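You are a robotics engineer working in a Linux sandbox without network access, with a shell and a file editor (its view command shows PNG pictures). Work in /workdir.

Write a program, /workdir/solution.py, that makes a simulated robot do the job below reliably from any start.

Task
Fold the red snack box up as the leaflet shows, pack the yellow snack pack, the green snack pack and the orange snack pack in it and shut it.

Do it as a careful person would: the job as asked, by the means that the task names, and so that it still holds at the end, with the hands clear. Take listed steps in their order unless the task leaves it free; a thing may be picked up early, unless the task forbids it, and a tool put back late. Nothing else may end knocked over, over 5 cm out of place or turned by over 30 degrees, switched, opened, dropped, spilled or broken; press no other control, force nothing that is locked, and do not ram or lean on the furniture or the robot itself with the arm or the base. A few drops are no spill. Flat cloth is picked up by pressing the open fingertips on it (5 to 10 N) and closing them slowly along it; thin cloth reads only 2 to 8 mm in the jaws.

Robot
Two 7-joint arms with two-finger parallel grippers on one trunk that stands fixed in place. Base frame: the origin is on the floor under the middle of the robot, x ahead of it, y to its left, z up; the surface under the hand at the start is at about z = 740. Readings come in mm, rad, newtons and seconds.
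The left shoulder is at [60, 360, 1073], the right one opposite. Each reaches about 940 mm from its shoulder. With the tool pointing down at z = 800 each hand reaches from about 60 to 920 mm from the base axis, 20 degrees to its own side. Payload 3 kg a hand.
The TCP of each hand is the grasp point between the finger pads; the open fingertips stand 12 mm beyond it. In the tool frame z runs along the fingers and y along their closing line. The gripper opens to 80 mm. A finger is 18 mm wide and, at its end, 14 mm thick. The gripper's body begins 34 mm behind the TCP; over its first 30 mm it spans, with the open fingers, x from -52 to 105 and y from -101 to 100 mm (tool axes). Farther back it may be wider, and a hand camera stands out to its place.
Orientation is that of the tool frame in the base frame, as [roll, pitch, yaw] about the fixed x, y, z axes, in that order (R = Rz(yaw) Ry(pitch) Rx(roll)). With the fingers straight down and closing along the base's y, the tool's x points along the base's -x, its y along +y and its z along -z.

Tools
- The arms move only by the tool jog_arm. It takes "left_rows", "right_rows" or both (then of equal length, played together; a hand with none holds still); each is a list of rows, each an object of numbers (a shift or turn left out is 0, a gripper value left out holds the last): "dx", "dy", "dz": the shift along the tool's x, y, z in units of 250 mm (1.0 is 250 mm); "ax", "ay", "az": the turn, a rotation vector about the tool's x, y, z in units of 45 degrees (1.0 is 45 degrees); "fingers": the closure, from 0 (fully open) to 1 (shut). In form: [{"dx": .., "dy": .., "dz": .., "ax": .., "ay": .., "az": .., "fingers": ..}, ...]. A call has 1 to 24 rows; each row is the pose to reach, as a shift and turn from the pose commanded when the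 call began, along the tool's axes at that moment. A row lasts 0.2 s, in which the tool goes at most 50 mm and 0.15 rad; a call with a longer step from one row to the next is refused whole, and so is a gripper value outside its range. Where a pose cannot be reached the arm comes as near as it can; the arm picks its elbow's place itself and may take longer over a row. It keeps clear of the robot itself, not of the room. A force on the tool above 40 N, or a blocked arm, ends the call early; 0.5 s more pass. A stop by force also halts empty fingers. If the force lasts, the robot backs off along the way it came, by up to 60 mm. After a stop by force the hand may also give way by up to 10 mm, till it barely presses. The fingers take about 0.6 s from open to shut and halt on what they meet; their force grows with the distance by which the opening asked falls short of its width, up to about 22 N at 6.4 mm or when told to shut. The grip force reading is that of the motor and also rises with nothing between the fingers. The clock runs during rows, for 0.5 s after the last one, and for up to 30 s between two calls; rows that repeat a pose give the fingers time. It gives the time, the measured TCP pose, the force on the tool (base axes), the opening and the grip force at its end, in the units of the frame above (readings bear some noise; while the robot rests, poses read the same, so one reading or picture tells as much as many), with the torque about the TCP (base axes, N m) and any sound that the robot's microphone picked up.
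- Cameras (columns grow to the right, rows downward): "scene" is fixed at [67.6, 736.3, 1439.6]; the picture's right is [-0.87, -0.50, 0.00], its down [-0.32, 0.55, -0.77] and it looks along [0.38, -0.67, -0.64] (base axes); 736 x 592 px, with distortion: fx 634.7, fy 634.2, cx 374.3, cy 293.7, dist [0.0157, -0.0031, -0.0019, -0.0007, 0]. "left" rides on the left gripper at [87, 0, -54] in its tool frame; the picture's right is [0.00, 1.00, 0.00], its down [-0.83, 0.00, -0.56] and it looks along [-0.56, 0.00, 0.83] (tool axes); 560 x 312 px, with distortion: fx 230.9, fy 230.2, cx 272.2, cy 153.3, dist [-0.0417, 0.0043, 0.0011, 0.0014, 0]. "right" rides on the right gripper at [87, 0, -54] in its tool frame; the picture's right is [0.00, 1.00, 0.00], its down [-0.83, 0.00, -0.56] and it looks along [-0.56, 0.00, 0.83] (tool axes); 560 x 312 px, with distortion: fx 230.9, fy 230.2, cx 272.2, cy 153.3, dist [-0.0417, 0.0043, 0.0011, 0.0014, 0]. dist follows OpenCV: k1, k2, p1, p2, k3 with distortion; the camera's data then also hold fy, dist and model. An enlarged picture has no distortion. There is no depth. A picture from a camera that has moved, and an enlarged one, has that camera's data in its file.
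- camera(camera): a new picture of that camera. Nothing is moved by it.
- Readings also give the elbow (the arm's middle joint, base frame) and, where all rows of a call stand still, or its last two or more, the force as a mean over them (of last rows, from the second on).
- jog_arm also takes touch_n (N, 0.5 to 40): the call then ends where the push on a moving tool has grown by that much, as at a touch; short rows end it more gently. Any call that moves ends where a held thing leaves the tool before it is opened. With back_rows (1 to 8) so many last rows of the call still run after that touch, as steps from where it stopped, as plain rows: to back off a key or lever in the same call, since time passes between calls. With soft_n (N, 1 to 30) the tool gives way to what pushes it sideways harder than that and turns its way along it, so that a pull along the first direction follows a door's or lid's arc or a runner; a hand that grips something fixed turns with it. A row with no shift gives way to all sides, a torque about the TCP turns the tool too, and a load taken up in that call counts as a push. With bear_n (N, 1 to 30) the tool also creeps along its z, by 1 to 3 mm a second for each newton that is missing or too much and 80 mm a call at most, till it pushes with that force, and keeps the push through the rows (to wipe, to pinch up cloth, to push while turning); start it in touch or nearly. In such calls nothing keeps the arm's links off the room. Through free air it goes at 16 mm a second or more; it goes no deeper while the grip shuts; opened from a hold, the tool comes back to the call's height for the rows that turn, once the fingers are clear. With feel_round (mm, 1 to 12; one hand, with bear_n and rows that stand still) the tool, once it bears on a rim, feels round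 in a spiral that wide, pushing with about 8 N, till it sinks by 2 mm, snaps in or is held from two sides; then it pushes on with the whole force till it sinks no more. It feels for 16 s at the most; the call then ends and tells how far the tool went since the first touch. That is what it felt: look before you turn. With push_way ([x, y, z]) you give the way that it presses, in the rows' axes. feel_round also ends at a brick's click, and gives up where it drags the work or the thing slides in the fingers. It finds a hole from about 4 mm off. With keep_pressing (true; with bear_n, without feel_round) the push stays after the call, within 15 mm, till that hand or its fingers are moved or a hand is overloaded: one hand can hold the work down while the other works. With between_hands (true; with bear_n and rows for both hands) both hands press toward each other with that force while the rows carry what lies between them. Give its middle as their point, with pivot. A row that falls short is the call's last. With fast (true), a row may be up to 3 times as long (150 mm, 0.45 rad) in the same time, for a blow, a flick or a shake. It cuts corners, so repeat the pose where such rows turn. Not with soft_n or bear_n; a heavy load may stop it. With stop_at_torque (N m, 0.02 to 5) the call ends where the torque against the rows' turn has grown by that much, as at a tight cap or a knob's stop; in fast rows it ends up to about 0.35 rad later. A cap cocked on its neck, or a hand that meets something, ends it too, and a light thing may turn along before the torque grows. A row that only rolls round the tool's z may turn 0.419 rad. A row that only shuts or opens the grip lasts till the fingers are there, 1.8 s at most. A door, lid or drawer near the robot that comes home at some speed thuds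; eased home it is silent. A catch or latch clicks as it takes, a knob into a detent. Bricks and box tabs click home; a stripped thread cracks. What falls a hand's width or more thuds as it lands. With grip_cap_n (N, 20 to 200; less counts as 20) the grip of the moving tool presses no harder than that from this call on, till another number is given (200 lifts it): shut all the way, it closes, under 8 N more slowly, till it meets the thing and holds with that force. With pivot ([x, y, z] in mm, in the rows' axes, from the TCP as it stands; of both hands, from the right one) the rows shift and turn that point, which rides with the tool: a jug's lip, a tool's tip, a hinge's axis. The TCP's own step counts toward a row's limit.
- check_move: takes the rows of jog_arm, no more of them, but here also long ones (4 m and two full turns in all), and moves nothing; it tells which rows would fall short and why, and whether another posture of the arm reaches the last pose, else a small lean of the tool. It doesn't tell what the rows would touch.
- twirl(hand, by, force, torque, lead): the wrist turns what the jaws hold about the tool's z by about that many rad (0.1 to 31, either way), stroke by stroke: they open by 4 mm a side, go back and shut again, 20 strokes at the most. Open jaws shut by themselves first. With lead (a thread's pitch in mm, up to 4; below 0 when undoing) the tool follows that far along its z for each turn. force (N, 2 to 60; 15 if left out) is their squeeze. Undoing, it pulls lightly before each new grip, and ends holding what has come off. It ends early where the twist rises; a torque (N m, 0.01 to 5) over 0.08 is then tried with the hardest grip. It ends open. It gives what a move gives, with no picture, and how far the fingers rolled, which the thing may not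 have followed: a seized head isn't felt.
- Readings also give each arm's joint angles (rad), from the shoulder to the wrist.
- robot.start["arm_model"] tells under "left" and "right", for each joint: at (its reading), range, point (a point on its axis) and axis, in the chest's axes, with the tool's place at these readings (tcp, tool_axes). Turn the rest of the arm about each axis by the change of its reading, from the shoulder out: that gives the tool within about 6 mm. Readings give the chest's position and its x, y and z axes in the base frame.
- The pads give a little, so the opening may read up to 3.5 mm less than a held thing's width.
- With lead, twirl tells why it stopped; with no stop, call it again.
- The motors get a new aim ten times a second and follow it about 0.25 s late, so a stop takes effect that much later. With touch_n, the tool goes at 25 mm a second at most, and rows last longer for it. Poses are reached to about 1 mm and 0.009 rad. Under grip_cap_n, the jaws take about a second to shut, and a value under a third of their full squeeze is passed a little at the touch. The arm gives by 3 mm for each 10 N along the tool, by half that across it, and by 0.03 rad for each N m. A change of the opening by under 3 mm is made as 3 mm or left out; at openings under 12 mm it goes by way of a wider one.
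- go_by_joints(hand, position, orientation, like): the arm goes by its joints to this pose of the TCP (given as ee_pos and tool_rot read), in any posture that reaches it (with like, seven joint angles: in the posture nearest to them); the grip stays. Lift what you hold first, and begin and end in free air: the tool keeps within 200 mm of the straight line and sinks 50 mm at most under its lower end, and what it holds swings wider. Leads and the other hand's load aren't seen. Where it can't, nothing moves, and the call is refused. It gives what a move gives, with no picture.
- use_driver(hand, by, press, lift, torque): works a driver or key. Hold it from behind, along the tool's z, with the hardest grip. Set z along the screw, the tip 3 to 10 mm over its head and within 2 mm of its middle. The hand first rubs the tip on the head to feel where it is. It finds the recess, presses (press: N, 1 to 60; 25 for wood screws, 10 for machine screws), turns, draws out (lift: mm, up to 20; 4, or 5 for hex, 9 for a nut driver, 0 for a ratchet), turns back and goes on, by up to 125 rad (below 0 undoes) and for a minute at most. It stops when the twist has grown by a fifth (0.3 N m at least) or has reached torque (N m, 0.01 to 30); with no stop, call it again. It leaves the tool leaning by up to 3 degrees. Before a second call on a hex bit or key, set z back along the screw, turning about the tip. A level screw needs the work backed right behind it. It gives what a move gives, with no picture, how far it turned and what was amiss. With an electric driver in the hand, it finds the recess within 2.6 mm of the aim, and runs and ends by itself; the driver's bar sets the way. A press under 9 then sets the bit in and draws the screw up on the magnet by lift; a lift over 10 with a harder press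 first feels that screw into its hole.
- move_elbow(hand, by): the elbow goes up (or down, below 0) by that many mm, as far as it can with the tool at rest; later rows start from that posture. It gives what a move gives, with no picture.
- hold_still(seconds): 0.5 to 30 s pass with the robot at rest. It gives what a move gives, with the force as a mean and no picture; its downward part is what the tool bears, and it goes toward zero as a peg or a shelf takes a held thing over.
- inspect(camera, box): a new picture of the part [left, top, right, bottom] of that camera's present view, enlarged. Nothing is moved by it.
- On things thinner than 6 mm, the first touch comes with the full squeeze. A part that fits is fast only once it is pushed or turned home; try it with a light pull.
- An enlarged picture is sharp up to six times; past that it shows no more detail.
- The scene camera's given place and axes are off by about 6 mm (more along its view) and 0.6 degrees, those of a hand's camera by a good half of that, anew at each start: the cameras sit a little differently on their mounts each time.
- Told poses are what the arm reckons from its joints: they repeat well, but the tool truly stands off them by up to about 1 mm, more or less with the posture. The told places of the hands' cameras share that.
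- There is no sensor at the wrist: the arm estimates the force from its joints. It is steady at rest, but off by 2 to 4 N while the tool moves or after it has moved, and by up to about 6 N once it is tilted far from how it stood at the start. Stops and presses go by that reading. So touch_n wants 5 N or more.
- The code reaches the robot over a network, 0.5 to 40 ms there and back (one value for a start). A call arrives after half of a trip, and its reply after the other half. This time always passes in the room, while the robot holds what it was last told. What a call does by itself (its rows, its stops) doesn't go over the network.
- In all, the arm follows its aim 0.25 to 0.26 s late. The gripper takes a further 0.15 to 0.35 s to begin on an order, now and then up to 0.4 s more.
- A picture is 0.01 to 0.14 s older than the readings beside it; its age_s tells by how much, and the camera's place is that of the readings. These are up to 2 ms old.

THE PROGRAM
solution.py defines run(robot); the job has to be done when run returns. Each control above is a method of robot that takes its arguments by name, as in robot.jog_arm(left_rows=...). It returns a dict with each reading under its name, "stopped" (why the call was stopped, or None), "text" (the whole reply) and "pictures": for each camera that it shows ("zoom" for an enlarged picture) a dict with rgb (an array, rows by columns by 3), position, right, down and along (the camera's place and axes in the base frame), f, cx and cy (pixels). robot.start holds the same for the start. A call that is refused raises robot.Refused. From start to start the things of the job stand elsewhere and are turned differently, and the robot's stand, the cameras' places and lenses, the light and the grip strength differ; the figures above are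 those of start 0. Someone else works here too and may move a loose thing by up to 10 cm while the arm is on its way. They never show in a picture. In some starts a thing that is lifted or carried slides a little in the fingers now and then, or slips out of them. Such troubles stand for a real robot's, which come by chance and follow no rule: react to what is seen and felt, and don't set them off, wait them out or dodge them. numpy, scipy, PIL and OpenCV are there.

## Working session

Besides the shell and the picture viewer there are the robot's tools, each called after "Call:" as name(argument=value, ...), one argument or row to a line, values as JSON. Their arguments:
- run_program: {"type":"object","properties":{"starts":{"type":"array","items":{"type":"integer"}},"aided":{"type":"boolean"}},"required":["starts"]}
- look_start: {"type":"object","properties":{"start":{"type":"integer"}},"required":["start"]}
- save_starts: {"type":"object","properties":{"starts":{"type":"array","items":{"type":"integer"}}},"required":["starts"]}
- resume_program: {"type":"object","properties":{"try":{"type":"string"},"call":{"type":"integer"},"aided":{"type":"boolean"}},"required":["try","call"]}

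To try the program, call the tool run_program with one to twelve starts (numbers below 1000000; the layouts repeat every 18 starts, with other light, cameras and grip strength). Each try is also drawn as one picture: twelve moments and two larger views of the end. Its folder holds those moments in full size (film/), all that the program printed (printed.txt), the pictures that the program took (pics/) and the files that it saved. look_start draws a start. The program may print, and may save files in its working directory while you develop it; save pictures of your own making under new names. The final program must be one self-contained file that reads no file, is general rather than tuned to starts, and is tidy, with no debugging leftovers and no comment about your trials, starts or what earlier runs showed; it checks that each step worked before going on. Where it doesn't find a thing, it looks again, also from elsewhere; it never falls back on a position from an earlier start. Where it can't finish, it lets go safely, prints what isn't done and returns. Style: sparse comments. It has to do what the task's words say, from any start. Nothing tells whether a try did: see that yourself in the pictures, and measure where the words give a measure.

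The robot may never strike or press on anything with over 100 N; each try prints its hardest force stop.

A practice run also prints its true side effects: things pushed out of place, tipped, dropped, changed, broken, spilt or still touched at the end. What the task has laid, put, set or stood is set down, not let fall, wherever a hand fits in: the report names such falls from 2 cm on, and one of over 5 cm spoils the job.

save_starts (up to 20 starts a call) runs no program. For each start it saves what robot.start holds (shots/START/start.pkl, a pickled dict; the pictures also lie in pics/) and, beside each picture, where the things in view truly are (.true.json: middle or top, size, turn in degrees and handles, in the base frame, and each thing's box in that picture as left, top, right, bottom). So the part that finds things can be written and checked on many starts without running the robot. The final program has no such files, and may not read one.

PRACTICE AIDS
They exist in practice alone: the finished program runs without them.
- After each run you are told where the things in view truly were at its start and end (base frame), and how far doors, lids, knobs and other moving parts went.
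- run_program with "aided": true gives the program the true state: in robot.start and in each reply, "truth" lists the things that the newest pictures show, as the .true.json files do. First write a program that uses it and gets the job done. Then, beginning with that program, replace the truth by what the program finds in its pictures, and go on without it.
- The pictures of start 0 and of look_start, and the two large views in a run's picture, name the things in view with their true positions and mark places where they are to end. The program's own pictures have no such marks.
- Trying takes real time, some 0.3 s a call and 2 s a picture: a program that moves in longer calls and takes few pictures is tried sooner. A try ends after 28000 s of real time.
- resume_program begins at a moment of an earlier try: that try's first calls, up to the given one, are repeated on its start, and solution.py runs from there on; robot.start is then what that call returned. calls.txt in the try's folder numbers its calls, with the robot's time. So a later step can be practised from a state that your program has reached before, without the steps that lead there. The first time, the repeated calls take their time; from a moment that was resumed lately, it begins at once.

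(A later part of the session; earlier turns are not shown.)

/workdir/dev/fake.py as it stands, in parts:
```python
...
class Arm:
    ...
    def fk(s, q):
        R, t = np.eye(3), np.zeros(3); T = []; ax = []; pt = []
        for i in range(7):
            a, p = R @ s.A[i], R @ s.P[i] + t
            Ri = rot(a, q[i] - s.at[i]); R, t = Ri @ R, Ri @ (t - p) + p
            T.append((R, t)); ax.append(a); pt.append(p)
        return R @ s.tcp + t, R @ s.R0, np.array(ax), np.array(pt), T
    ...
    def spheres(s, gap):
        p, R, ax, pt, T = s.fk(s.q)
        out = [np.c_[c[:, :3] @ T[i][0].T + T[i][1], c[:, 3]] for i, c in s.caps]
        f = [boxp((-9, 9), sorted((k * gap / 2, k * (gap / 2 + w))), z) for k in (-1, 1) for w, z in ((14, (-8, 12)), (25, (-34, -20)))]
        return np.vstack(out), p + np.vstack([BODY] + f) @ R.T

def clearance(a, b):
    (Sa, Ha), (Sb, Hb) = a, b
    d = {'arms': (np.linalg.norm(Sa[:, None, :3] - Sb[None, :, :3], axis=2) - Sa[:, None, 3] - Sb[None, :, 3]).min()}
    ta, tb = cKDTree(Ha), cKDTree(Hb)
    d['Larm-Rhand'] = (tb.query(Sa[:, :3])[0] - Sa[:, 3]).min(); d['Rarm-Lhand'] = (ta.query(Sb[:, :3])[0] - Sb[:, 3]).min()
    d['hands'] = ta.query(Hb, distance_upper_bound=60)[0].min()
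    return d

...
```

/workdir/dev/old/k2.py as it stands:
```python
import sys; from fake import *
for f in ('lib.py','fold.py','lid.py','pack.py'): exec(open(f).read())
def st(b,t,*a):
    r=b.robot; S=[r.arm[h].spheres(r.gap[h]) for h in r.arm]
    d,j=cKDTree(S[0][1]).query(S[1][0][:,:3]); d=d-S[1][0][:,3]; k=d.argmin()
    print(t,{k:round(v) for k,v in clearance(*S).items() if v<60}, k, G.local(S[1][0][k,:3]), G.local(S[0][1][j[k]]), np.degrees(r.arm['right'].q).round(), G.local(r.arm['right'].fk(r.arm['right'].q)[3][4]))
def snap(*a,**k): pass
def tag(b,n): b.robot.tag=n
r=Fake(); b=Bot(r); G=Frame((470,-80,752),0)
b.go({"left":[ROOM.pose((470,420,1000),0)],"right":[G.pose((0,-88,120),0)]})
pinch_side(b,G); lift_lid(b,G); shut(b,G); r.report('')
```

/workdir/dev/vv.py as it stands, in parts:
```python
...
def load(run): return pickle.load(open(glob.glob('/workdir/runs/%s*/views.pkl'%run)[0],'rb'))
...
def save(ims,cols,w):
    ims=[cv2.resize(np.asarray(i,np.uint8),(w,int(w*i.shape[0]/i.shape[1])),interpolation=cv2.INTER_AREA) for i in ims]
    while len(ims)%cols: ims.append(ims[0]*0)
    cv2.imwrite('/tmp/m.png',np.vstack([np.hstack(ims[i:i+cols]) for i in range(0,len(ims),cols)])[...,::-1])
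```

```bash
cd /workdir/dev && cat dbg.py k1.py; cat vv.py
```

```text
SHORT = {"left side": "nS", "right side": "fS", "left front ear": "nFE", "right front ear": "fFE", "left back ear": "nBE", "right back ear": "fBE",
         "front wall": "FW", "wall top": "WT", "inner wall": "IW", "back wall": "BW", "lid": "LID", "left lid wing": "nW", "right lid wing": "fW", "lid flap": "FL"}


def _trace(self, part, opts):
    self.ncall = getattr(self, "ncall", 0) + 1
    t = self.now["text"]
    head = t[:t.find("t: ")].strip() if not t.startswith("t: ") else ""
    tail = [l for l in t.split("\n") if not l.startswith(("t:", "left_", "right_", "chest", "left joints", "right joints"))]
    msg = " ".join(l for l in tail if not l.startswith("stops so far"))
    if "bear_n" in opts and not self.now["stopped"]: msg = t[t.find("heard"):].split("\n")[0] if "heard" in t else ""
    if "held thing left" in msg and len(msg) < 125: msg = "(left tool)"
    E = self.__dict__.setdefault("E", {})
    with open("joints.txt", "a") as f:
        for h in part: f.write("%.1f %s %s\n" % (self.now["t"], h, " ".join("%.3f" % x for x in (*self.now[h + "_joint angles"], *self.now[h + "_elbow"], *self.pose(h)[0], *yaw_lean(self.pose(h)[1], h)))))
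    for h in HANDS:
        e = np.array(self.now[h + "_elbow"]); p = self.pose(h)[0]
        sh = vec(60, 360 if h == "left" else -360, 1073); w = p - 210 * self.pose(h)[1][:, 2]
        ax = (w - sh) / np.linalg.norm(w - sh); r = e - sh - ax * ((e - sh) @ ax); up = Z - ax * ax[2]
        sw = np.degrees(np.arctan2(np.cross(up, r) @ ax, up @ r)) * (-1 if h == "left" else 1)
        if abs(sw) > 40 and abs(sw - E.get(h, 0)) > 10:
            print("   elbow t=%.0f %s swing %.0f at %s" % (self.now["t"], h, sw, e.round())); E[h] = sw
    if "heard" in t: print("   HEARD", t[t.find("heard"):].split("\n")[0]); msg = msg.replace("heard", "")
    if "passed its limit" in msg: msg = msg[:msg.find("(the read")] + " L%s R%s" % (self.force("left"), self.force("right"))
    if msg and msg != "(left tool)" and "click" not in msg and not ("touch_n" in opts and "as much as was asked" in msg and len(msg) < 175):
        print("   ! t=%.1f" % self.now["t"], msg[:260])
    for h, v in part.items():
        e = self.pose(h)[0] - v[-1][0]
        if not self.now["stopped"] and np.linalg.norm(e) > 16:
            print("   ! t=%.1f" % self.now["t"], h, "off by", e, "F", self.force(h))
Bot.trace = _trace


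def truth(b):
    T = b.__dict__.setdefault("T", {})
    b.fresh = set()
    for t in b.now.get("truth") or []:
        n = t["name"].replace("red snack box ", "").replace("order box ", "").replace("red snack ", "").replace(" snack pack", "")
        T[n] = t; b.fresh.add(n)
    return T


def true_frame(b):
    t = truth(b)["box"]
    return Frame((t["centre"][0], t["centre"][1], 752), t["yaw"])


def st(b, tag, h=None, F=None, tip=TIP):
    T = truth(b); L0 = b.__dict__.setdefault('L0', {})
    s = "%s t=%.0f" % (tag, b.now["t"])
    if h:
        s += " %s F%s" % ((F or ROOM).local(b.point(h, tip)), b.force(h))
    if "box" in T:
        s += " box %d,%d,%d y%d t%d" % (*T["box"]["centre"], T["box"]["yaw"], T["box"]["tilt"])
    s += " " + " ".join("%s=%.0f" % (SHORT[n], T[n]["now"]) for n in SHORT if n in b.fresh and (abs(T[n]["now"] - L0.get(n, 0)) > 1.5 or tag == "end"))
    L0.update({n: T[n]["now"] for n in SHORT if n in b.fresh and abs(T[n]["now"] - L0.get(n, 0)) > 1.5})
    if "lid" in b.fresh and "back wall" not in b.fresh and "box" in T:
        p = true_frame(b).local(T["lid"]["centre"]); L = T["lid"]["now"]
        s += " bw~%.0f" % (np.degrees(np.arctan2(p[2] - 1.5, p[1] - 91.8) - np.arctan2(86.5 * cs(L)[1], 49 + 86.5 * cs(L)[0])))
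    print(s)


def snap(b, at=None, size=200, cam="scene"):
    if at is None:
        b.now.update(b.robot.camera(camera=cam))
        return b.now["pictures"][cam]
    if not hasattr(b, "scene"):
        b.scene = b.robot.start.get("pictures", {}).get("scene") or snap(b)
    c = b.scene
    d = np.asarray(at, float) - c["position"]
    z = d @ c["along"]
    u, v = c["cx"] + c["f"] * (d @ c["right"]) / z, c["cy"] + c["f"] * (d @ c["down"]) / z
    r = c["f"] * size / z
    box = [max(0, u - r), max(0, v - 0.8 * r), min(736, u + r), min(592, v + 0.8 * r)]
    b.now.update(b.robot.inspect(camera="scene", box=[int(x) for x in box]))
    return b.now["pictures"]["zoom"]


from scipy.spatial import cKDTree


def _box(x, y, z, s=7):
    g = [np.linspace(a, c, max(2, int((c - a) / s) + 1)) for a, c in (x, y, z)]
    P = np.stack(np.meshgrid(*g, indexing="ij"), -1)
    m = np.ones(P.shape[:3], bool); m[1:-1, 1:-1, 1:-1] = False
    return P[m]


_a = np.radians(np.arange(0, 360, 10))
_BODY = np.vstack([_box((-30, 30), (-101, 101), (-100, -34)), _box((-52, -30), (-25, 25), (-100, -34)), _box((30, 115), (-22, 22), (-90, -45))] +
                  [np.c_[55 * np.cos(_a), 55 * np.sin(_a), np.full(36, z)] for z in range(-270, -100, 10)])


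def hand_points(p, R, gap):
    f = [_box((-9, 9), sorted((s * gap / 2, s * (gap / 2 + w))), z, 5) for s in (-1, 1) for w, z in ((14, (-8, 12)), (25, (-34, -20)))]
    return p + np.vstack([_BODY] + f) @ R.T


def _clear(self, part):
    worst = (1e9, 0)
    n = len(next(iter(part.values())))
    for k in sorted(set(range(0, n, 3)) | {n - 1}):
        P = []
        for h in HANDS:
            p, R, g = part[h][k] if h in part else (*self.pose(h), None)
            P.append((p, R, self.now[h + "_opening"] if g is None else g))
        if np.linalg.norm(P[0][0] - P[1][0]) > 400: continue
        d = cKDTree(hand_points(*P[0])).query(hand_points(*P[1]), distance_upper_bound=40)[0].min()
        worst = min(worst, (d, k))
    if worst[0] < 6: print("   HANDS %.0f mm apart, row %d, t=%.1f" % (*worst, self.now["t"]))


def _trace2(self, part, opts):
    _trace(self, part, opts); _clear(self, part)
Bot.trace = _trace2


def tag(b, name):
    pass


np.set_printoptions(precision=1, suppress=True)
Bot.force = lambda self, h: np.array(self.now[h + "_ft_force"], float)
_call = Bot.call
def _call2(self, tool, **a):
    self.n = getattr(self, "n", 0) + 1
    _call(self, tool, **a); truth(self)
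Bot.call = _call2
import pickle, copy
LOG = []
_look = Bot.look
def _look2(self, h):
    v = _look(self, h)
    LOG.append(dict(hand=h, cam=v.c, pose=self.pose(h), gap=self.opening(h), mount=self.mounts[h].copy(), truth=copy.deepcopy(truth(self)), n=self.n, stage=getattr(self, "stage", "")))
    return v
Bot.look = _look2
NAMES = {n.replace("left", "near").replace("right", "far").replace("lid wing", "wing").replace("lid flap", "flap").replace("front wall", "front").replace("wall top", "rim").replace("inner wall", "inner").replace("back wall", "back"): n for n in SHORT}


def seen(job, view, state, share, panels):
    b = job.b; T = truth(b)
    LOG[-1].update(before=dict(job.box), state=dict(state), share=share, panels=panels)
    s = "SEE#%d %s share %.2f at %.1f %.1f %.1f" % (len(LOG) - 1, view.hand[0], share, state["x"], state["y"], state["yaw"])
    if "box" in T:
        s += " err %.1f %.1f %.1f" % (state["x"] - T["box"]["centre"][0], state["y"] - T["box"]["centre"][1], state["yaw"] - T["box"]["yaw"])
    print(s, " ".join("%s=%.0f(%s)" % (SHORT[NAMES[n]], state[n], "%.0f" % T[NAMES[n]]["now"] if NAMES[n] in T else "?") for n in panels))


def rep(job, what):
    T = truth(job.b)
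    if what == "board":
        t = T.get("board"); print("board", job.board.o, job.board.yaw, t and (t["centre"], t["yaw"]))
    elif what == "ears":
        print("EARS", " ".join("%s=%.0f(%.0f)" % (SHORT[NAMES[n]], job.box[n], T[NAMES[n]]["now"] if NAMES[n] in T else -999) for n in EARS.values()))
    else:
        print("PACKS#%d" % (len(LOG) - 1), " | ".join("%s %s" % (n[0], job.F.local(P.o)[:2].round()) + (" err %s %.0f" % ((P.o - T[n]["centre"])[:2].round(), wrap(P.yaw - T[n]["yaw"], 0, 180)) if n in T else "") for n, P in job.packs.items()))


def fail(job):
    st(job.b, "FAIL call %d" % job.b.n); snap(job.b, job.F.world((0, 50, 40)), 260)


def mark(job, name):
    b = job.b; b.stage = name
    print("=== %s call %d t=%.0f" % (name, getattr(b, "n", 0), b.now["t"]))
    print("#STATE", repr(dict(step=name, box={k: round(float(v), 2) for k, v in job.box.items()}, mounts={h: m.round(3).tolist() for h, m in b.mounts.items()},
                          board=job.board and (job.board.o.round(1).tolist(), job.board.yaw), packs={n: (P.o.round(1).tolist(), round(P.yaw, 1)) for n, P in job.packs.items()})), file=open("states.txt", "a"))


RESUME = None
def resume(job, steps):
    if RESUME:
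        job.box = dict(RESUME["box"]); job.board = Frame(*RESUME["board"]); job.packs = {n: Frame(*p) for n, p in RESUME["packs"].items()}
        for h in HANDS: job.b.mounts[h][:] = RESUME["mounts"][h]
        steps = steps[[n for n, _ in steps].index(RESUME["step"]):]
    return steps[:[n for n, _ in steps].index(UNTIL) + 1] if UNTIL else steps
UNTIL = None


def finish(job):
    snap(job.b, job.F.world((0, 0, 30)), 170); st(job.b, "end")
    pickle.dump(LOG, open("views.pkl", "wb"))
import sys; from fake import *
from lay import LAY
for f in ('lib.py','see.py','fold.py','pack.py','lid.py','job.py'): exec(open(f).read())
def st(*a): pass
seen=rep=fail=finish=st
def resume(j,s): return s
def mark(j,n): j.b.robot.tag=n.split()[0]+'-'+n.split()[-1]; j.stage=j.b.robot.tag
Bot.trace=lambda *a:None
Bot.look=lambda *a:None
def tagged(name):
    f=globals()[name]
    def g(b,*a,**k):
        old=b.robot.tag; b.robot.tag=old+'/'+name+''.join(str(x) for x in a[1:2] if isinstance(x,int))+(a[0][0] if isinstance(a[0],str) else '')
        try: return f(b,*a,**k)
        finally: b.robot.tag=old
    globals()[name]=g
for n in 'drag_blank fold_lengthwise fold_ears fold_front seat_front crease_flap draw_tray raise_lid close_lid push_pack'.split(): tagged(n)
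_mp=move_pack
def move_pack(b,P,o,g,fl,F,v):
    _mp(b,P,o,g,fl,F,v); n=min(TRUE,key=lambda n:np.linalg.norm(TRUE[n].o-P.o)); TRUE[n]=F.sub((0,v,0),0)
_pp=push_pack
def push_pack(b,F,v,g):
    _pp(b,F,v,g); n=min(TRUE,key=lambda n:np.linalg.norm(TRUE[n].o-F.world((0,v,0)))); TRUE[n]=F.sub((0,g,0),0)
def fit(self,view,panels=()):
    if not hasattr(self,'init'): self.init=1; t=L['red snack box']; self.box.update(x=t['centre'][0],y=t['centre'][1],yaw=t['yaw'])
    for p in panels: self.box[p]=90 if p!='flap' else 70
    return True
Job.fit=fit
def find_pack(v,n,*a): return TRUE[n],True
def ear_angle(*a): return 90
def fit_box(v,s,*a): return s,1
def find_board(*a):
    t=L.get('order box board') or dict(centre=[445,220 if S==2 else 120]); return 1,Frame((*t['centre'][:2],752),0)
_print=print
def one(s):
    global L,TRUE,S,print
    S=s; L=LAY[s]; TRUE={n:Frame((*L[n+' snack pack']['centre'][:2],752),L[n+' snack pack']['yaw']) for n in PACKS}
    out=[]; print=lambda *a:out.append(' '.join(map(str,a))) if not str(a[0]).startswith(('{','offset')) else 0
    r=Fake(); run(r); print=_print
    r.report('%d t=%.0f %s'%(s,r.t,' '.join(out)))
np.set_printoptions(precision=0,suppress=True)
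from multiprocessing import Pool
with Pool(2) as p: p.map(one,[int(a) for a in sys.argv[1:]])
import pickle,glob,sys
for f in ('lib.py','see.py','fold.py','pack.py'): exec(open(f).read())
np.set_printoptions(precision=1,suppress=True)
def load(run): return pickle.load(open(glob.glob('/workdir/runs/%s*/views.pkl'%run)[0],'rb'))
def view(e): return View(e['hand'],e['cam'],e['pose'],e['gap'],e['mount'].copy())
def crop(V,im,c,r):
    p=V.pixels(np.array([c],float))[0].astype(int); im=cv2.copyMakeBorder(im,r,r,r,r,cv2.BORDER_CONSTANT); return im[p[1]:p[1]+2*r,p[0]:p[0]+2*r]
def masks(V):
    C=V.colours(); m=(V.rgb*0.35).astype(np.uint8)
    for n,c in (('yellow',(255,255,0)),('green',(0,255,0)),('orange',(255,120,0))): m[C[n]]=c
    return m
def save(ims,cols,w):
    ims=[cv2.resize(np.asarray(i,np.uint8),(w,int(w*i.shape[0]/i.shape[1])),interpolation=cv2.INTER_AREA) for i in ims]
    while len(ims)%cols: ims.append(ims[0]*0)
    cv2.imwrite('/tmp/m.png',np.vstack([np.hstack(ims[i:i+cols]) for i in range(0,len(ims),cols)])[...,::-1])
```

```bash
cd /workdir/dev && cat fake.py; grep -n "lock the front" -A25 ../runs/052_start3/printed.txt | head -60
```

```text
"""Kinematic stand-in for the robot: reports reach, joint margins and arm-arm clearance."""
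import pickle, numpy as np
from scipy.spatial.transform import Rotation as Rot
from scipy.spatial import cKDTree
ST = pickle.load(open('/workdir/shots/4/start.pkl', 'rb'))
CH = np.array([0, 0, 1073.])

def rot(a, t):
    K = np.array([[0, -a[2], a[1]], [a[2], 0, -a[0]], [-a[1], a[0], 0]])
    return np.eye(3) + np.sin(t) * K + (1 - np.cos(t)) * K @ K

def seg(a, b, r, s=12):
    n = max(2, int(np.linalg.norm(b - a) / s))
    return np.c_[a + np.linspace(0, 1, n)[:, None] * (b - a), np.full(n, r)]

def boxp(x, y, z, s=10):
    g = [np.linspace(a, c, max(2, int((c - a) / s) + 1)) for a, c in (x, y, z)]
    P = np.stack(np.meshgrid(*g, indexing="ij"), -1)
    m = np.ones(P.shape[:3], bool); m[1:-1, 1:-1, 1:-1] = False
    return P[m]
BODY = np.vstack([boxp((-28, 28), (-101, 101), (-100, -34)), boxp((-52, -30), (-25, 25), (-100, -34)), boxp((30, 115), (-22, 22), (-90, -48))])

class Arm:
    def __init__(s, h):
        m = ST['arm_model'][h]; s.h = h
        s.at = np.array(m['at']); s.rng = np.array(m['range']); s.P = np.array(m['point']) + CH
        s.A = np.array(m['axis']); s.A /= np.linalg.norm(s.A, axis=1)[:, None]
        s.tcp = np.array(m['tcp']) + CH; s.R0 = np.array(m['tool_axes']).T
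        s.q = s.at.copy(); P, A = s.P, s.A
        x = s.R0[:, 0]; A = A * np.array([1, 1, 1, 1, 1, 1, 1] if h == 'left' else [-1, 1, -1, 1, -1, 1, -1])[:, None]
        s.caps = [(2, seg(P[1], P[2], 60)), (3, seg(P[3] - 60 * A[3], P[3] + 60 * A[3], 58)),
                  (4, seg(P[4] + A[4] * 384, P[4] + A[4] * 220, 56)), (4, seg(P[4] + A[4] * 220, P[4] + A[4] * 180 + 50 * A[5], 48)),
                  (4, seg(P[4] + A[4] * 150 + 80 * A[5], P[4] + A[4] * 40 + 95 * A[5], 28)), (4, seg(P[5] + 55 * A[5], P[5] + 78 * A[5], 52)),
                  (5, seg(P[5], P[6] + 107 * A[6], 50)), (5, seg(P[6] + 140 * A[6], P[6] + 40 * A[6], 46)), (6, seg(P[6] + 24 * A[6], P[6] + 22 * A[6] + 70 * x, 22))]
    def fk(s, q):
        R, t = np.eye(3), np.zeros(3); T = []; ax = []; pt = []
        for i in range(7):
            a, p = R @ s.A[i], R @ s.P[i] + t
            Ri = rot(a, q[i] - s.at[i]); R, t = Ri @ R, Ri @ (t - p) + p
            T.append((R, t)); ax.append(a); pt.append(p)
        return R @ s.tcp + t, R @ s.R0, np.array(ax), np.array(pt), T
    def swing(s, pt):
        ax = pt[4] - pt[0]; ax /= np.linalg.norm(ax); r = pt[3] - pt[0]; r = r - ax * (r @ ax); up = np.array([0, 0, 1.]) - ax * ax[2]
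        return np.arctan2(np.cross(up, r) @ ax, up @ r) * (-1 if s.h == 'left' else 1)
    def ik(s, p, R, sw=None):
        q = s.q; lo, hi = s.rng.T
        for it in range(60):
            tp, tR, ax, pt, _ = s.fk(q)
            e = np.r_[(p - tp) / 300, Rot.from_matrix(R @ tR.T).as_rotvec()]
            if np.abs(e).max() < 1e-3: break
            J = np.vstack([np.cross(ax, tp - pt).T / 300, ax.T])
            dq = J.T @ np.linalg.solve(J @ J.T + 1e-4 * np.eye(6), e)
            stuck = ((q >= hi) & (dq > 0)) | ((q <= lo) & (dq < 0))
            if stuck.any():
                J = J * ~stuck; dq = J.T @ np.linalg.solve(J @ J.T + 1e-4 * np.eye(6), e)
            q = np.clip(q + dq / max(1, np.abs(dq).max() / 0.08), lo, hi)
        s.q = q
        s.err = np.linalg.norm(s.fk(q)[0] - p) + 100 * np.linalg.norm(Rot.from_matrix(R @ s.fk(q)[1].T).as_rotvec())
    def spheres(s, gap):
        p, R, ax, pt, T = s.fk(s.q)
        out = [np.c_[c[:, :3] @ T[i][0].T + T[i][1], c[:, 3]] for i, c in s.caps]
        f = [boxp((-9, 9), sorted((k * gap / 2, k * (gap / 2 + w))), z) for k in (-1, 1) for w, z in ((14, (-8, 12)), (25, (-34, -20)))]
        return np.vstack(out), p + np.vstack([BODY] + f) @ R.T

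def clearance(a, b):
    (Sa, Ha), (Sb, Hb) = a, b
    d = {'arms': (np.linalg.norm(Sa[:, None, :3] - Sb[None, :, :3], axis=2) - Sa[:, None, 3] - Sb[None, :, 3]).min()}
    ta, tb = cKDTree(Ha), cKDTree(Hb)
    d['Larm-Rhand'] = (tb.query(Sa[:, :3])[0] - Sa[:, 3]).min(); d['Rarm-Lhand'] = (ta.query(Sb[:, :3])[0] - Sb[:, 3]).min()
    d['hands'] = ta.query(Hb, distance_upper_bound=60)[0].min()
    return d

class Fake:
    class Refused(Exception): pass
    def __init__(s, sw=0.0):
        s.arm = {h: Arm(h) for h in ('left', 'right')}; s.sw = sw; s.t = 0; s.log = {}; s.tag = ''
        s.cmd = {h: a.fk(a.q)[:2] for h, a in s.arm.items()}; s.gap = {h: 80. for h in s.arm}
        for a in s.arm.values(): a.err = 0
        s.start = s.read()
    def read(s):
        r = {'stopped': None, 'text': 't: ', 't': s.t, 'pictures': {}}
        for h, a in s.arm.items():
            r.update({h + '_ee_pos': s.cmd[h][0], h + '_tool_rot': Rot.from_matrix(s.cmd[h][1]).as_euler('xyz'), h + '_ft_force': [0, 0, 0], h + '_ft_torque': [0, 0, 0],
                      h + '_opening': 41 if abs(s.gap[h] - 38) < .1 else max(s.gap[h], 9.2), h + '_grasp_force': 0, h + '_elbow': a.fk(a.q)[3][3], h + '_joint angles': a.q})
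        return r
    def note(s):
        L = s.log.setdefault(s.tag, {})
        S = [s.arm[h].spheres(s.gap[h]) for h in s.arm]
        d = clearance(*S)
        for h, x in zip('LR', S): d[h + ' floor'] = min(x[1][:len(BODY), 2].min(), (x[0][:, 2] - x[0][:, 3]).min()) - 752
        for h, a in s.arm.items():
            m = np.degrees(np.minimum(a.q - a.rng[:, 0], a.rng[:, 1] - a.q))
            d['%s q%d' % (h[0].upper(), m.argmin() + 1)] = m.min(); d[h[0].upper() + ' miss'] = -a.err
            pt = a.fk(a.q)[3]; d[h[0].upper() + ' out'] = (500 if h == 'left' else 570) - abs(pt[3][1]); d[h[0].upper() + ' swing'] = 45 - abs(np.degrees(a.swing(pt)))
            d[h[0].upper() + ' reach'] = 719 - np.linalg.norm(a.fk(a.q)[3][4] - a.P[0])
        for k, v in d.items(): L[k] = min(L.get(k, 1e9), v)
    def jog_arm(s, left_rows=None, right_rows=None, **o):
        rows = {h: r for h, r in (('left', left_rows), ('right', right_rows)) if r}
        n = len(next(iter(rows.values()))); base = dict(s.cmd)
        stop = None
        for k in range(n):
            for h, r in rows.items():
                g = lambda *ks: np.array([r[k].get(x, 0) for x in ks])
                p0, R0 = base[h]
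                s.cmd[h] = p0 + R0 @ g('dx', 'dy', 'dz') * 250, R0 @ Rot.from_rotvec(g('ax', 'ay', 'az') * np.pi / 4).as_matrix()
                if 'fingers' in r[k]: s.gap[h] = 80 * (1 - r[k]['fingers'])
                if k % 2 == 0 or k == n - 1: s.arm[h].ik(*s.cmd[h], s.sw)
            if k % 2 == 0 or k == n - 1: s.note()
            if 'touch_n' in o and (s.cmd[h][0] + 12 * s.cmd[h][1][:, 2])[2] < (755.5 if o['touch_n'] == 7 else 752.5): stop = 'touch'; break
        s.t += 0.2 * n + 0.5
        return {**s.read(), 'stopped': stop}
    def go_by_joints(s, hand, position, orientation, like):
        a = s.arm[hand]; s.cmd[hand] = np.array(position), Rot.from_euler('xyz', orientation).as_matrix()
        q0 = a.q; a.q = np.clip(np.array(like, float), *a.rng.T); a.ik(*s.cmd[hand]); a.ik(*s.cmd[hand]); q1 = a.q; s.t += 3
        for k in np.linspace(0.15, 1, 7): a.q = q0 + (q1 - q0) * k; s.note()
        return s.read()
    def hold_still(s, seconds): s.t += seconds; return s.read()
    def report(s, title):
        out = []
        for tag, L in s.log.items():
            lim = lambda k: -3 if 'miss' in k else 0 if 'out' in k or 'swing' in k else 7 if k == 'hands' or 'floor' in k else 4 if ' q' in k else 12 if 'reach' in k else 33
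            bad = ['%s %.0f' % (k, v) for k, v in L.items() if v < lim(k)]
            if bad and tag: out.append('[%s: %s]' % (tag, ', '.join(bad)))
        print(title, ' '.join(out) or 'ok')
85:=== lock the front wall call 218 t=395
86-   ! t=400.5 stopped in row 4 (left hand): the force on the tool passed its limit at 40 N (the readings are from after the stop); the commanded pose is now the measured one
87-   ! t=404.8 stopped in row 4 (right hand): the force on the tool passed its limit at 40 N (the readings are from after the stop); the commanded pose is now the measured one
88-in z0=0.5 t=406 [ -12.3 -204.9    0.5] F[-0.2 -3.7  1.2] box 375,231,753 y-1 t0 
89-   elbow t=408 right swing 17 at [ 258. -272. 1317.]
90-18 t=408 [ -11.7 -199.4   27.1] F[-1.  -2.  -3.1] box 375,232,753 y-1 t0 
91-55 t=410 [ -12.4 -155.9   68.5] F[ 0.3 -1.7 -1.1] box 375,232,753 y-1 t0 
92-90 t=413 [ -12.8 -129.1   65.7] F[-0.6 -1.4 -1.3] box 375,232,753 y-1 t0 
93-roll t=414 [ -12.2 -115.5   62.9] F[-0.2 -0.6 -2.2] box 375,232,753 y-1 t0 
94-roll t=415 [ -12.2 -104.3   55.5] F[ 0.  -2.9 -1. ] box 375,232,753 y-1 t0 
95-roll t=417 [-12.6 -94.   50.3] F[-0.2 -1.8 -2.3] box 375,232,753 y-1 t0 
96-roll t=418 [-11.6 -85.7  45.9] F[-0.7 -1.  -2.9] box 375,232,753 y-1 t0 
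97-roll t=418 [-12.1 -76.9  43.7] F[-1.5 -2.7 -2. ] box 375,232,753 y-1 t0 
98-down t=419 [-11.6 -76.1  38.3] F[-0.4 -0.9 -1.2] box 375,232,753 y-1 t0 
99-down t=420 [-12.2 -74.8  32.8] F[-1.  -1.1 -1.2] box 375,232,753 y-1 t0 
100-down t=422 [-11.8 -76.2  24.1] F[-0.3  0.2 -0.7] box 375,232,753 y-1 t0 
101-down t=423 [-12.4 -79.1  16.2] F[-0.1 -0.7 -0.7] box 375,232,753 y-1 t0 
102-   HANDS 6 mm apart, row 3, t=424.0
103-pinch 0.0 t=426 [-12.2 -83.6   9.1] F[-1.5  0.6  0.1] box 375,232,753 y-1 t0 
104-palm t=428 [-12.  -83.6   3.3] F[-6.2 -9.  21.4] box 375,232,753 y-1 t0 
105-   ! t=431.2 right hand out of reach, approached as far as the arm can: row 2 (row 2: the arm would meet the other arm; short by 7.0 mm and 0.0 rad)
106-   ! t=431.2 right off by [ -0.    0.1 -56. ] F [-0.2 -0.8 -0.2]
107:lock the front wall: out of reach
108-FAIL call 243 t=431 box 375,232,753 y-1 t0 
109-SEE#25 l share 0.85 at 374.4 231.8 -1.4 err -0.6 -0.2 -0.4 FW=-0(0)
110-in z0=0.6 t=463 [ -12.4 -206.8    0.7] F[-0.9 -8.4  2.9] box 375,232,753 y-1 t0 
111-18 t=464 [ -12.3 -200.6   27.2] F[-1.  -5.7 -1.3] box 376,233,753 y-1 t0 FW=9 WT=9 IW=8
112-55 t=467 [ -12.1 -156.6   69.7] F[ 0.  -4.7 -0.6] box 376,233,753 y-1 t0 FW=27 WT=40 IW=14
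113-90 t=469 [ -12.3 -129.9   67.1] F[ 0.3 -3.1 -0.9] box 376,233,753 y-1 t0 FW=54 WT=56 IW=12
114-roll t=470 [ -12.  -116.4   63.1] F[ 0.8 -2.2  0.6] box 376,232,753 y-1 t0 FW=60 WT=62
115-roll t=471 [ -12.  -104.2   56.3] F[-0.5 -0.5  0.4] box 376,232,753 y-1 t0 FW=66 WT=70
116-roll t=473 [-12.3 -93.6  51.2] F[ 1.1 -2.3  1.3] box 376,232,753 y-1 t0 FW=68 WT=80
117-roll t=474 [-12.  -86.1  47.5] F[-0.4 -1.9  1.1] box 376,232,753 y-1 t0 FW=71 WT=89
118-roll t=475 [-12.1 -77.4  44.3] F[-0.1 -3.7  2.2] box 376,232,753 y-1 t0 FW=86 WT=84 IW=8
119-down t=476 [-12.2 -75.6  39.9] F[-0.3 -1.9  1.9] box 376,232,753 y-1 t0 FW=90 WT=91
120-down t=477 [-12.4 -74.8  36. ] F[-0.1 -1.7  3.2] box 376,232,753 y-1 t0 fFE=90 WT=96 IW=10
121-   ! t=477.8 right hand out of reach, approached as far as the arm can: row 2 (row 2: the arm would meet the other arm; short by 6.0 mm and 0.087 rad)
122:lock the front wall: out of reach
123-FAIL call 275 t=478 box 376,232,753 y-1 t0 IW=13
124-   ! t=479.3 (left tool)
125-SEE#26 l share 0.94 at 376.2 247.5 -1.5 err -0.8 -0.5 0.5 FW=59(50)
126-in z0=0.8 t=510 [ -11.1 -203.     2.8] F[-1.4 -4.3  6.1] box 377,248,753 y-2 t0 fFE=88 FW=62 WT=70 IW=8
127-18 t=512 [ -11.5 -198.5   27.4] F[-0.6  0.9 -0.8] box 377,248,753 y-2 t0 FW=50 WT=55
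128-55 t=514 [ -11.8 -155.3   68.6] F[ 0.5 -1.6 -0.9] box 377,248,753 y-2 t0 
129-90 t=517 [ -11.3 -128.4   65.7] F[-0.6 -1.2 -1.4] box 377,248,753 y-2 t0 FW=59
130-roll t=518 [ -11.3 -115.2   61.9] F[-0.5 -1.8 -0.9] box 377,248,753 y-2 t0 FW=65 WT=63
131-roll t=519 [ -11.9 -103.2   55.2] F[-1.2 -2.2 -1.4] box 377,248,753 y-2 t0 FW=69 WT=70 IW=10
132-roll t=520 [-11.2 -94.   49.6] F[-0.4 -1.8 -0.8] box 377,248,753 y-2 t0 FW=71 WT=81
133-roll t=522 [-11.5 -85.3  45.1] F[-1.3 -0.2 -1.5] box 377,248,753 y-2 t0 FW=75 WT=87 IW=13
134-roll t=523 [-11.4 -77.6  43.1] F[ 1.6 -4.   1.8] box 377,248,753 y-2 t0 FW=86 WT=83
135-down t=524 [-11.5 -75.   38.7] F[ 0.2 -2.6  1.9] box 377,248,753 y-2 t0 FW=90 WT=89
136-   ! t=524.8 right hand out of reach, approached as far as the arm can: row 2 (row 2: the arm would meet the other arm; short by 5.0 mm and 0.087 rad)
137:lock the front wall: out of reach
138-FAIL call 307 t=525 box 377,248,753 y-2 t0 WT=91
139-SEE#27 l share 0.95 at 378.5 275.8 -1.8 err -0.5 -0.2 0.2 FW=51(51)
140:Stopped: could not lock the front wall. Not done: lock the front wall, pack the snacks, fold the wings and the flap, shut the lid.
141-end t=547 box 379,276,753 y-2 t0 nS=89 fS=90 fFE=88 nBE=89 fBE=88 IW=8 BW=-0 LID=-0 nW=0 fW=0 FL=0
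```

```bash
cd /workdir/dev && cat k2.py; awk '$1>398 && $1<432' ../runs/052_start3/joints.txt | cut -c1-200 | tail -12; awk '$1>475 && $1<479' ../runs/052_start3/joints.txt;  awk '$1>450 && $1<463 && $2=="left"' ../runs/052_start3/joints.txt | tail -2; grep -n "lock the front" -A22 ../runs/052_start4/printed.txt | head -30
```

```text
from fake import *
import sys
L=[l.split() for l in open('../runs/052_start3/joints.txt')]
l=[x for x in L if x[1]=='left' and float(x[0])<478][-1]; r=[x for x in L if x[1]=='right' and float(x[0])<478][-1]
A,B=Arm('left'),Arm('right'); A.q=np.array(l[2:9],float); B.q=np.array(r[2:9],float)
a,b=A.spheres(80),B.spheres(34); print(clearance(a,b))
D=np.linalg.norm(a[0][:,None,:3]-b[0][None,:,:3],axis=2)-a[0][:,None,3]-b[0][None,:,3]; i,j=np.unravel_index(D.argmin(),D.shape); print(a[0][i].round(),b[0][j].round())
416.6 right 0.309 0.632 0.560 2.349 -0.429 -0.143 1.182 277.800 -243.900 1287.100 359.700 127.600 812.700 -1.497 -0.667 -30.107
417.6 right 0.339 0.649 0.543 2.321 -0.421 -0.140 1.182 278.700 -237.000 1281.900 360.900 135.900 808.300 -1.497 -0.667 -30.107
418.5 right 0.367 0.663 0.531 2.295 -0.412 -0.134 1.183 279.100 -231.000 1278.000 360.600 144.700 806.100 -1.497 -0.667 -30.107
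419.4 right 0.422 0.651 0.490 2.274 -0.394 -0.084 1.196 272.100 -221.800 1279.900 361.100 146.000 801.000 -1.482 -0.880 -27.121
420.3 right 0.478 0.635 0.457 2.238 -0.377 0.028 1.215 262.900 -214.100 1283.200 360.600 148.300 795.900 -1.352 -0.521 -22.087
421.5 right 0.550 0.630 0.410 2.168 -0.414 0.204 1.286 253.900 -203.000 1284.000 361.000 148.400 787.700 -1.294 -0.320 -14.182
422.6 right 0.606 0.637 0.377 2.114 -0.415 0.340 1.311 248.000 -193.100 1280.900 360.400 146.800 780.100 -1.306 -0.010 -8.000
424.0 right 0.674 0.661 0.342 2.023 -0.417 0.524 1.340 241.900 -178.900 1275.200 361.000 147.600 773.300 -1.409 0.112 -0.094
425.5 right 0.670 0.654 0.340 2.037 -0.419 0.517 1.339 241.900 -181.000 1276.000 360.500 144.000 773.100 -1.409 0.112 -0.094
428.0 right 0.679 0.667 0.332 2.032 -0.424 0.504 1.342 242.900 -177.900 1273.000 360.700 143.900 767.300 -1.409 -0.005 -0.206
430.2 right 0.677 0.667 0.332 2.032 -0.421 0.508 1.340 242.900 -177.900 1273.000 360.700 143.600 767.500 -1.524 0.112 -0.094
431.2 right 0.653 0.599 0.365 2.054 -0.386 0.553 1.318 234.200 -190.000 1291.100 360.600 143.700 797.500 -1.524 0.112 -0.094
475.9 right 0.428 0.654 0.496 2.264 -0.382 -0.075 1.190 271.200 -221.000 1280.200 360.200 151.000 802.600 -1.496 -0.829 -27.180
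476.8 right 0.475 0.639 0.464 2.236 -0.365 0.010 1.206 263.100 -214.000 1283.200 360.100 152.600 799.000 -1.466 -0.596 -23.288
477.8 right 0.476 0.639 0.463 2.236 -0.365 0.014 1.206 263.100 -214.000 1283.200 360.300 151.600 798.100 -1.524 -0.615 -23.116
455.7 left 0.187 0.264 -0.049 2.854 0.541 0.031 -0.429 220.000 334.100 1356.900 391.200 360.000 766.800 -1.466 0.292 0.198
457.2 left 0.178 0.269 -0.038 2.854 0.550 0.023 -0.433 221.000 334.000 1355.900 391.300 359.700 766.500 -1.409 0.002 0.091
69:=== lock the front wall call 167 t=318
70-in z0=0.3 t=330 [ -11.7 -207.3    0.7] F[-1.1 -8.9  0.8] box 434,63,753 y-3 t0 
71-   elbow t=332 right swing 20 at [ 258. -385. 1332.]
72-18 t=332 [ -11.7 -200.9   26.8] F[-1.5 -4.7  0.2] box 435,63,753 y-3 t0 FW=10 WT=8 IW=8
73-55 t=334 [ -11.6 -157.5   69. ] F[-1.3 -4.6  1.6] box 435,63,753 y-3 t0 FW=26 WT=40 IW=14
74-90 t=337 [ -11.7 -130.2   66.7] F[-0.8 -1.9  0.5] box 435,63,753 y-3 t0 FW=54 WT=56 IW=12
75-roll t=338 [ -11.4 -116.2   63.5] F[-1.6 -2.6  1. ] box 435,63,753 y-3 t0 FW=61 WT=61
76-roll t=339 [ -11.4 -104.6   56.4] F[ 0.4 -1.   2.7] box 435,63,753 y-3 t0 FW=66 WT=69
77-roll t=340 [-11.4 -94.7  51.3] F[-1.8 -2.2  2.1] box 435,63,753 y-3 t0 WT=81
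78-roll t=340 [-11.4 -86.2  47.2] F[-1.2 -1.9  1.7] box 435,63,753 y-3 t0 FW=71 WT=88 IW=10
79-roll t=342 [-11.2 -78.4  43.6] F[ 0.1 -3.9  3.8] box 435,63,753 y-3 t0 FW=85 WT=86 IW=8
80-down t=343 [-11.2 -76.5  40.5] F[-2.9 -1.7  4.9] box 435,63,753 y-3 t0 FW=88 WT=90
81-down t=344 [-11.3 -75.5  34.8] F[ 0.7 -1.8  5. ] box 435,63,753 y-3 t0 FW=90 WT=97 IW=11
82-down t=345 [-11.3 -76.4  26.9] F[-0.5 -2.5  7.3] box 435,63,753 y-3 t0 IW=32
83-down t=346 [-10.7 -79.6  18.9] F[-0.1 -0.1  6.9] box 435,63,753 y-3 t0 IW=52
84-pinch 22.6 t=349 [-11.4 -82.   11.2] F[1.  2.4 3.9] box 435,63,753 y-3 t0 WT=91 IW=70
85-pinch 20.4 t=351 [-11.1 -82.9  11.4] F[0.  4.6 3.8] box 435,63,753 y-3 t0 WT=85 IW=79
86-pinch 17.8 t=353 [-11.  -84.5  11.5] F[-0.3  3.1  4.9] box 435,63,753 y-3 t0 WT=78 IW=91
87-pinch 15.9 t=354 [-10.9 -85.6  11.7] F[-0.6  4.3  3.7] box 435,63,753 y-3 t0 WT=75 IW=96
88-pinch 9.2 t=357 [-11.  -88.9  11.8] F[0.2 0.  3.6] box 435,63,753 y-3 t0 WT=72 IW=108
89-   HEARD heard: click, click
90-   ! t=359.1 : click, click
91-palm t=359 [-10.8 -88.7  10.6] F[-2.1 -4.5 20.6] box 435,63,753 y-3 t0 WT=80 IW=100
```

```bash
cd /workdir/dev && python3 k2.py; cat > k3.py <<'E'
from fake import *
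import sys
def at(run,t):
    L=[l.split() for l in open('../runs/%s/joints.txt'%run)]
    l=[x for x in L if x[1]=='left' and float(x[0])<t][-1]; r=[x for x in L if x[1]=='right' and float(x[0])<t][-1]
    A,B=Arm('left'),Arm('right'); A.q=np.array(l[2:9],float); B.q=np.array(r[2:9],float)
    a,b=A.spheres(80),B.spheres(30); print(run,t,{k:round(v) for k,v in clearance(a,b).items()}, l[-6:], r[-6:])
    pa,pb=A.fk(A.q),B.fk(B.q)
    return pa,pb
for t in (421.6,422.7,424.1,428.1,431.3,476.9,477.9,524.9): at('052_start3',t)
for t in (343.5,344.5,345.5,346.5,349.5,359.5,362,363,364): at('052_start4',t)
E
python3 k3.py
```

```text
{'arms': np.float64(142.45149709954427), 'Larm-Rhand': np.float64(79.42800643371987), 'Rarm-Lhand': np.float64(127.95309472725461), 'hands': np.float64(29.10179702537797)}
[311. 325. 973.  50.] [359.  97. 926.  46.]
052_start3 421.6 {'arms': 123, 'Larm-Rhand': 70, 'Rarm-Lhand': 106, 'hands': 17} ['392.700', '353.800', '766.700', '-1.524', '-0.169', '0.096'] ['361.000', '148.400', '787.700', '-1.294', '-0.320', '-14.182']
052_start3 422.7 {'arms': 110, 'Larm-Rhand': 71, 'Rarm-Lhand': 92, 'hands': 15} ['392.700', '353.800', '766.700', '-1.524', '-0.169', '0.096'] ['360.400', '146.800', '780.100', '-1.306', '-0.010', '-8.000']
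052_start3 424.1 {'arms': 82, 'Larm-Rhand': 66, 'Rarm-Lhand': 71, 'hands': 8} ['392.700', '353.800', '766.700', '-1.524', '-0.169', '0.096'] ['361.000', '147.600', '773.300', '-1.409', '0.112', '-0.094']
052_start3 428.1 {'arms': 85, 'Larm-Rhand': 71, 'Rarm-Lhand': 72, 'hands': 11} ['392.700', '353.800', '766.700', '-1.524', '-0.169', '0.096'] ['360.700', '143.900', '767.300', '-1.409', '-0.005', '-0.206']
052_start3 431.3 {'arms': 88, 'Larm-Rhand': 60, 'Rarm-Lhand': 86, 'hands': 11} ['392.700', '353.800', '766.700', '-1.524', '-0.169', '0.096'] ['360.600', '143.700', '797.500', '-1.524', '0.112', '-0.094']
052_start3 476.9 {'arms': 142, 'Larm-Rhand': 79, 'Rarm-Lhand': 128, 'hands': 29} ['391.300', '359.700', '766.500', '-1.409', '0.002', '0.091'] ['360.100', '152.600', '799.000', '-1.466', '-0.596', '-23.288']
052_start3 477.9 {'arms': 142, 'Larm-Rhand': 79, 'Rarm-Lhand': 128, 'hands': 29} ['391.300', '359.700', '766.500', '-1.409', '0.002', '0.091'] ['360.300', '151.600', '798.100', '-1.524', '-0.615', '-23.116']
052_start3 524.9 {'arms': 143, 'Larm-Rhand': 77, 'Rarm-Lhand': 134, 'hands': 34} ['394.200', '375.200', '766.800', '-1.295', '-0.227', '0.096'] ['362.600', '167.300', '800.500', '-1.497', '-0.805', '-26.263']
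052_start4 343.5 {'arms': 182, 'Larm-Rhand': 91, 'Rarm-Lhand': 136, 'hands': 36} ['456.100', '189.700', '767.200', '-3.071', '-0.002', '-0.034'] ['419.200', '-18.300', '803.400', '-3.156', '-1.375', '-27.100']
052_start4 344.5 {'arms': 169, 'Larm-Rhand': 86, 'Rarm-Lhand': 124, 'hands': 25} ['456.100', '189.700', '767.200', '-3.071', '-0.002', '-0.034'] ['419.200', '-16.400', '798.100', '-3.288', '-1.045', '-22.299']
052_start4 345.5 {'arms': 151, 'Larm-Rhand': 82, 'Rarm-Lhand': 106, 'hands': 17} ['456.100', '189.700', '767.200', '-3.071', '-0.002', '-0.034'] ['419.200', '-15.700', '790.700', '-3.114', '-0.892', '-14.273']
052_start4 346.5 {'arms': 137, 'Larm-Rhand': 77, 'Rarm-Lhand': 92, 'hands': 13} ['456.100', '189.700', '767.200', '-3.071', '-0.002', '-0.034'] ['419.800', '-17.600', '783.000', '-3.079', '-0.315', '-7.993']
052_start4 349.5 {'arms': 114, 'Larm-Rhand': 67, 'Rarm-Lhand': 74, 'hands': 8} ['456.100', '189.700', '767.200', '-3.071', '-0.002', '-0.034'] ['419.000', '-18.500', '775.400', '-2.898', '-0.108', '-1.004']
052_start4 359.5 {'arms': 118, 'Larm-Rhand': 73, 'Rarm-Lhand': 78, 'hands': 14} ['456.100', '189.700', '767.200', '-3.071', '-0.002', '-0.034'] ['419.200', '-25.100', '774.800', '-3.070', '-0.297', '-0.190']
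052_start4 362 {'arms': 118, 'Larm-Rhand': 73, 'Rarm-Lhand': 78, 'hands': 14} ['456.100', '189.700', '767.200', '-3.071', '-0.002', '-0.034'] ['419.500', '-24.700', '774.700', '-3.070', '-0.297', '-0.190']
052_start4 363 {'arms': 123, 'Larm-Rhand': 70, 'Rarm-Lhand': 121, 'hands': 20} ['456.100', '189.700', '767.200', '-3.071', '-0.002', '-0.034'] ['418.900', '-25.500', '846.600', '-3.071', '0.110', '-0.097']
052_start4 364 {'arms': 120, 'Larm-Rhand': 83, 'Rarm-Lhand': 75, 'hands': 17} ['455.700', '189.800', '858.200', '-3.070', '0.234', '0.079'] ['418.900', '-25.500', '846.600', '-3.071', '0.110', '-0.097']
```

```bash
cd /workdir/runs/052_start3 && ls film; ls pics | grep -i zoom; awk '$1>390 && $1<406 && $2=="left"' joints.txt | tail -2; python3 - <<'E'
import pickle,numpy as np
np.set_printoptions(precision=2,suppress=True)
S=pickle.load(open('/workdir/shots/4/start.pkl','rb'))
for h in ('left','right'):
    m=S['arm_model'][h]; print(h); print(np.c_[m['at'],m['range'],m['point'],m['axis']])
E
```

```text
00_0s.png
01_24s.png
02_49s.png
03_78s.png
04_102s.png
05_132s.png
06_170s.png
07_217s.png
08_276s.png
09_366s.png
10_453s.png
11_547s.png
118_zoom.json
118_zoom.png
286_zoom.json
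286_zoom.png
321_zoom.json
321_zoom.png
355_zoom.json
355_zoom.png
372_zoom.json
372_zoom.png
400.5 left 0.202 0.267 -0.047 2.854 0.534 0.026 -0.403 220.100 331.200 1355.900 392.700 353.800 766.900 -1.524 -0.001 -0.034
402.0 left 0.188 0.271 -0.035 2.852 0.541 0.019 -0.410 220.800 332.100 1356.100 392.700 353.800 766.700 -1.524 -0.169 0.096
left
[[  0.56  -2.86   2.86  60.   360.     0.     0.     0.    -1.  ]
 [ -0.28  -1.73   1.73  60.   360.     0.     0.53   0.85   0.  ]
 [  0.14  -2.86   2.86 -13.5  405.8  303.9    0.23  -0.14  -0.96]
 [  2.38   0.1    3.04  47.   354.3  326.3    0.64   0.77   0.04]
 [  0.05  -2.86   2.86 336.6  119.4  203.    -0.68   0.54   0.51]
 [  1.04  -0.58   3.12 336.6  119.4  203.     0.62   0.78  -0.  ]
 [  0.67  -3.65   2.08 405.5   64.7   96.     0.    -0.     1.  ]]
right
[[  -0.04   -2.86    2.86   60.   -360.      0.      0.      0.      1.  ]
 [  -0.35   -1.73    1.73   60.   -360.      0.      0.04    1.      0.  ]
 [   0.05   -2.86    2.86  -47.4  -355.5   297.1    -0.34    0.01    0.94]
 [   2.67    0.1     3.04   30.2  -354.3   325.2    -0.01    1.     -0.02]
 [   0.03   -2.86    2.86  366.1  -355.1   121.7     0.73   -0.01   -0.69]
 [   0.81   -0.58    3.12  366.1  -355.1   121.7     0.01    1.      0.  ]
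 [  -0.01   -3.65    2.08  454.1  -355.9    14.7     0.      0.     -1.  ]]
```

```bash
cd /workdir/runs/052_start3 && python3 -c "
from PIL import Image
a=Image.open('film/10_453s.png'); b=Image.open('pics/321_zoom.png'); print(a.size,b.size)
h=600; a=a.resize((int(a.width*h/a.height),h)); b=b.resize((int(b.width*h/b.height),h))
m=Image.new('RGB',(a.width+b.width,h)); m.paste(a,(0,0)); m.paste(b,(a.width,0)); m.save('/tmp/m.png')"
```

```text
(640, 400) (736, 589)
```

View /tmp/m.png

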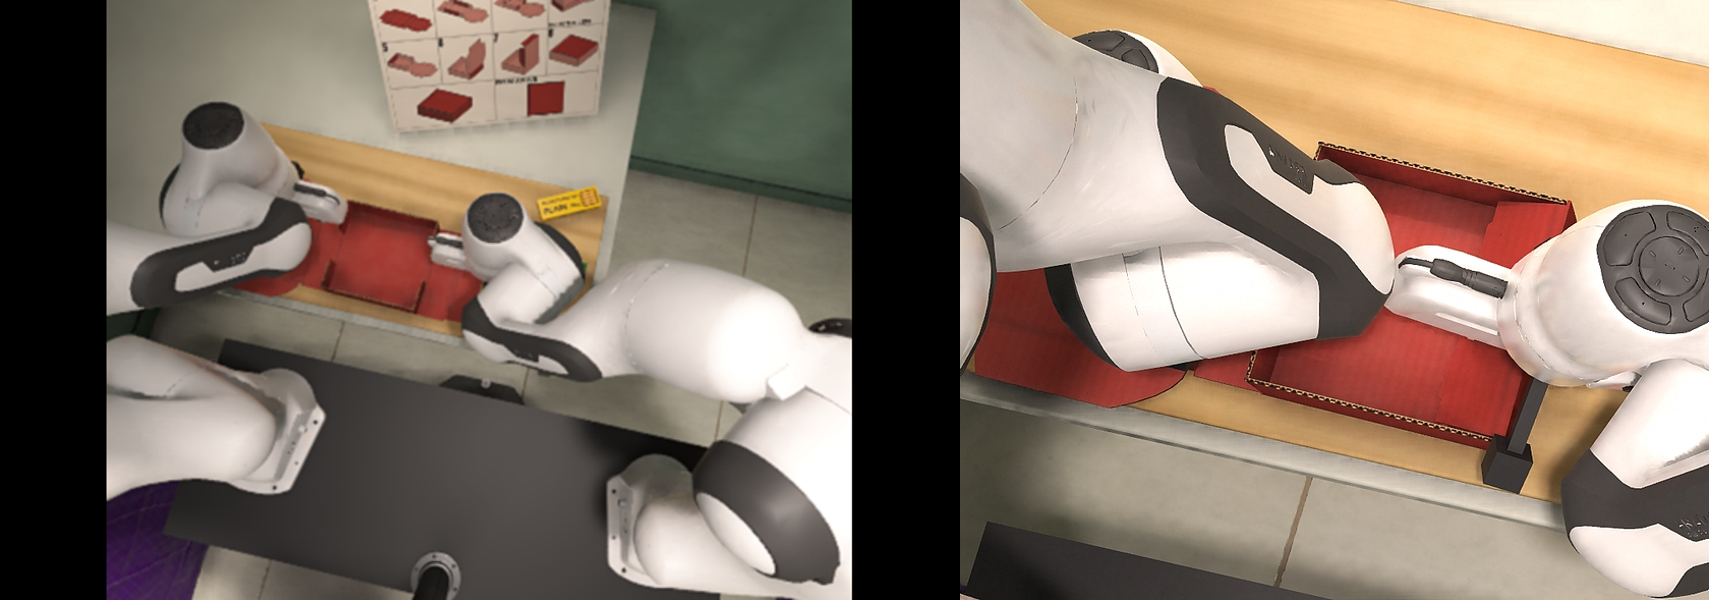

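```bash
cd /workdir/dev && cat > k4.py <<'E'
from fake import *
import json,cv2,sys
run,pic,t='052_start3','321_zoom',478
L=[l.split() for l in open('../runs/%s/joints.txt'%run)]
c=json.load(open('../runs/%s/pics/%s.json'%(run,pic))); print({k:v for k,v in c.items() if k!='rgb'})
im=cv2.imread('../runs/%s/pics/%s.png'%(run,pic))
for h in ('left','right'):
    l=[x for x in L if x[1]==h and float(x[0])<t][-1]; A=Arm(h); A.q=np.array(l[2:9],float)
    p,R,ax,pt,T=A.fk(A.q)
    for k,(i,cp) in enumerate(A.caps):
        for s in cp[[0,-1]]:
            d=T[i][0]@s[:3]+T[i][1]-c['position']; z=d@c['along']
            cv2.circle(im,(int(c['cx']+c['f']*(d@c['right'])/z),int(c['cy']+c['f']*(d@c['down'])/z)),int(c['f']*s[3]/z),(255,0,0) if k in(4,5) else (0,160,0),1)
cv2.imwrite('/tmp/m.png',im)
E
python3 k4.py
```

```text
{'position': [145.3, -25.3, 1805.9], 'right': [0.2141, -0.9768, 0.0], 'down': [-0.9559, -0.2095, -0.2057], 'along': [0.2009, 0.044, -0.9786], 'f': 1494.2, 'cx': 722.9, 'cy': 402.9, 'age_s': 0.08}
```

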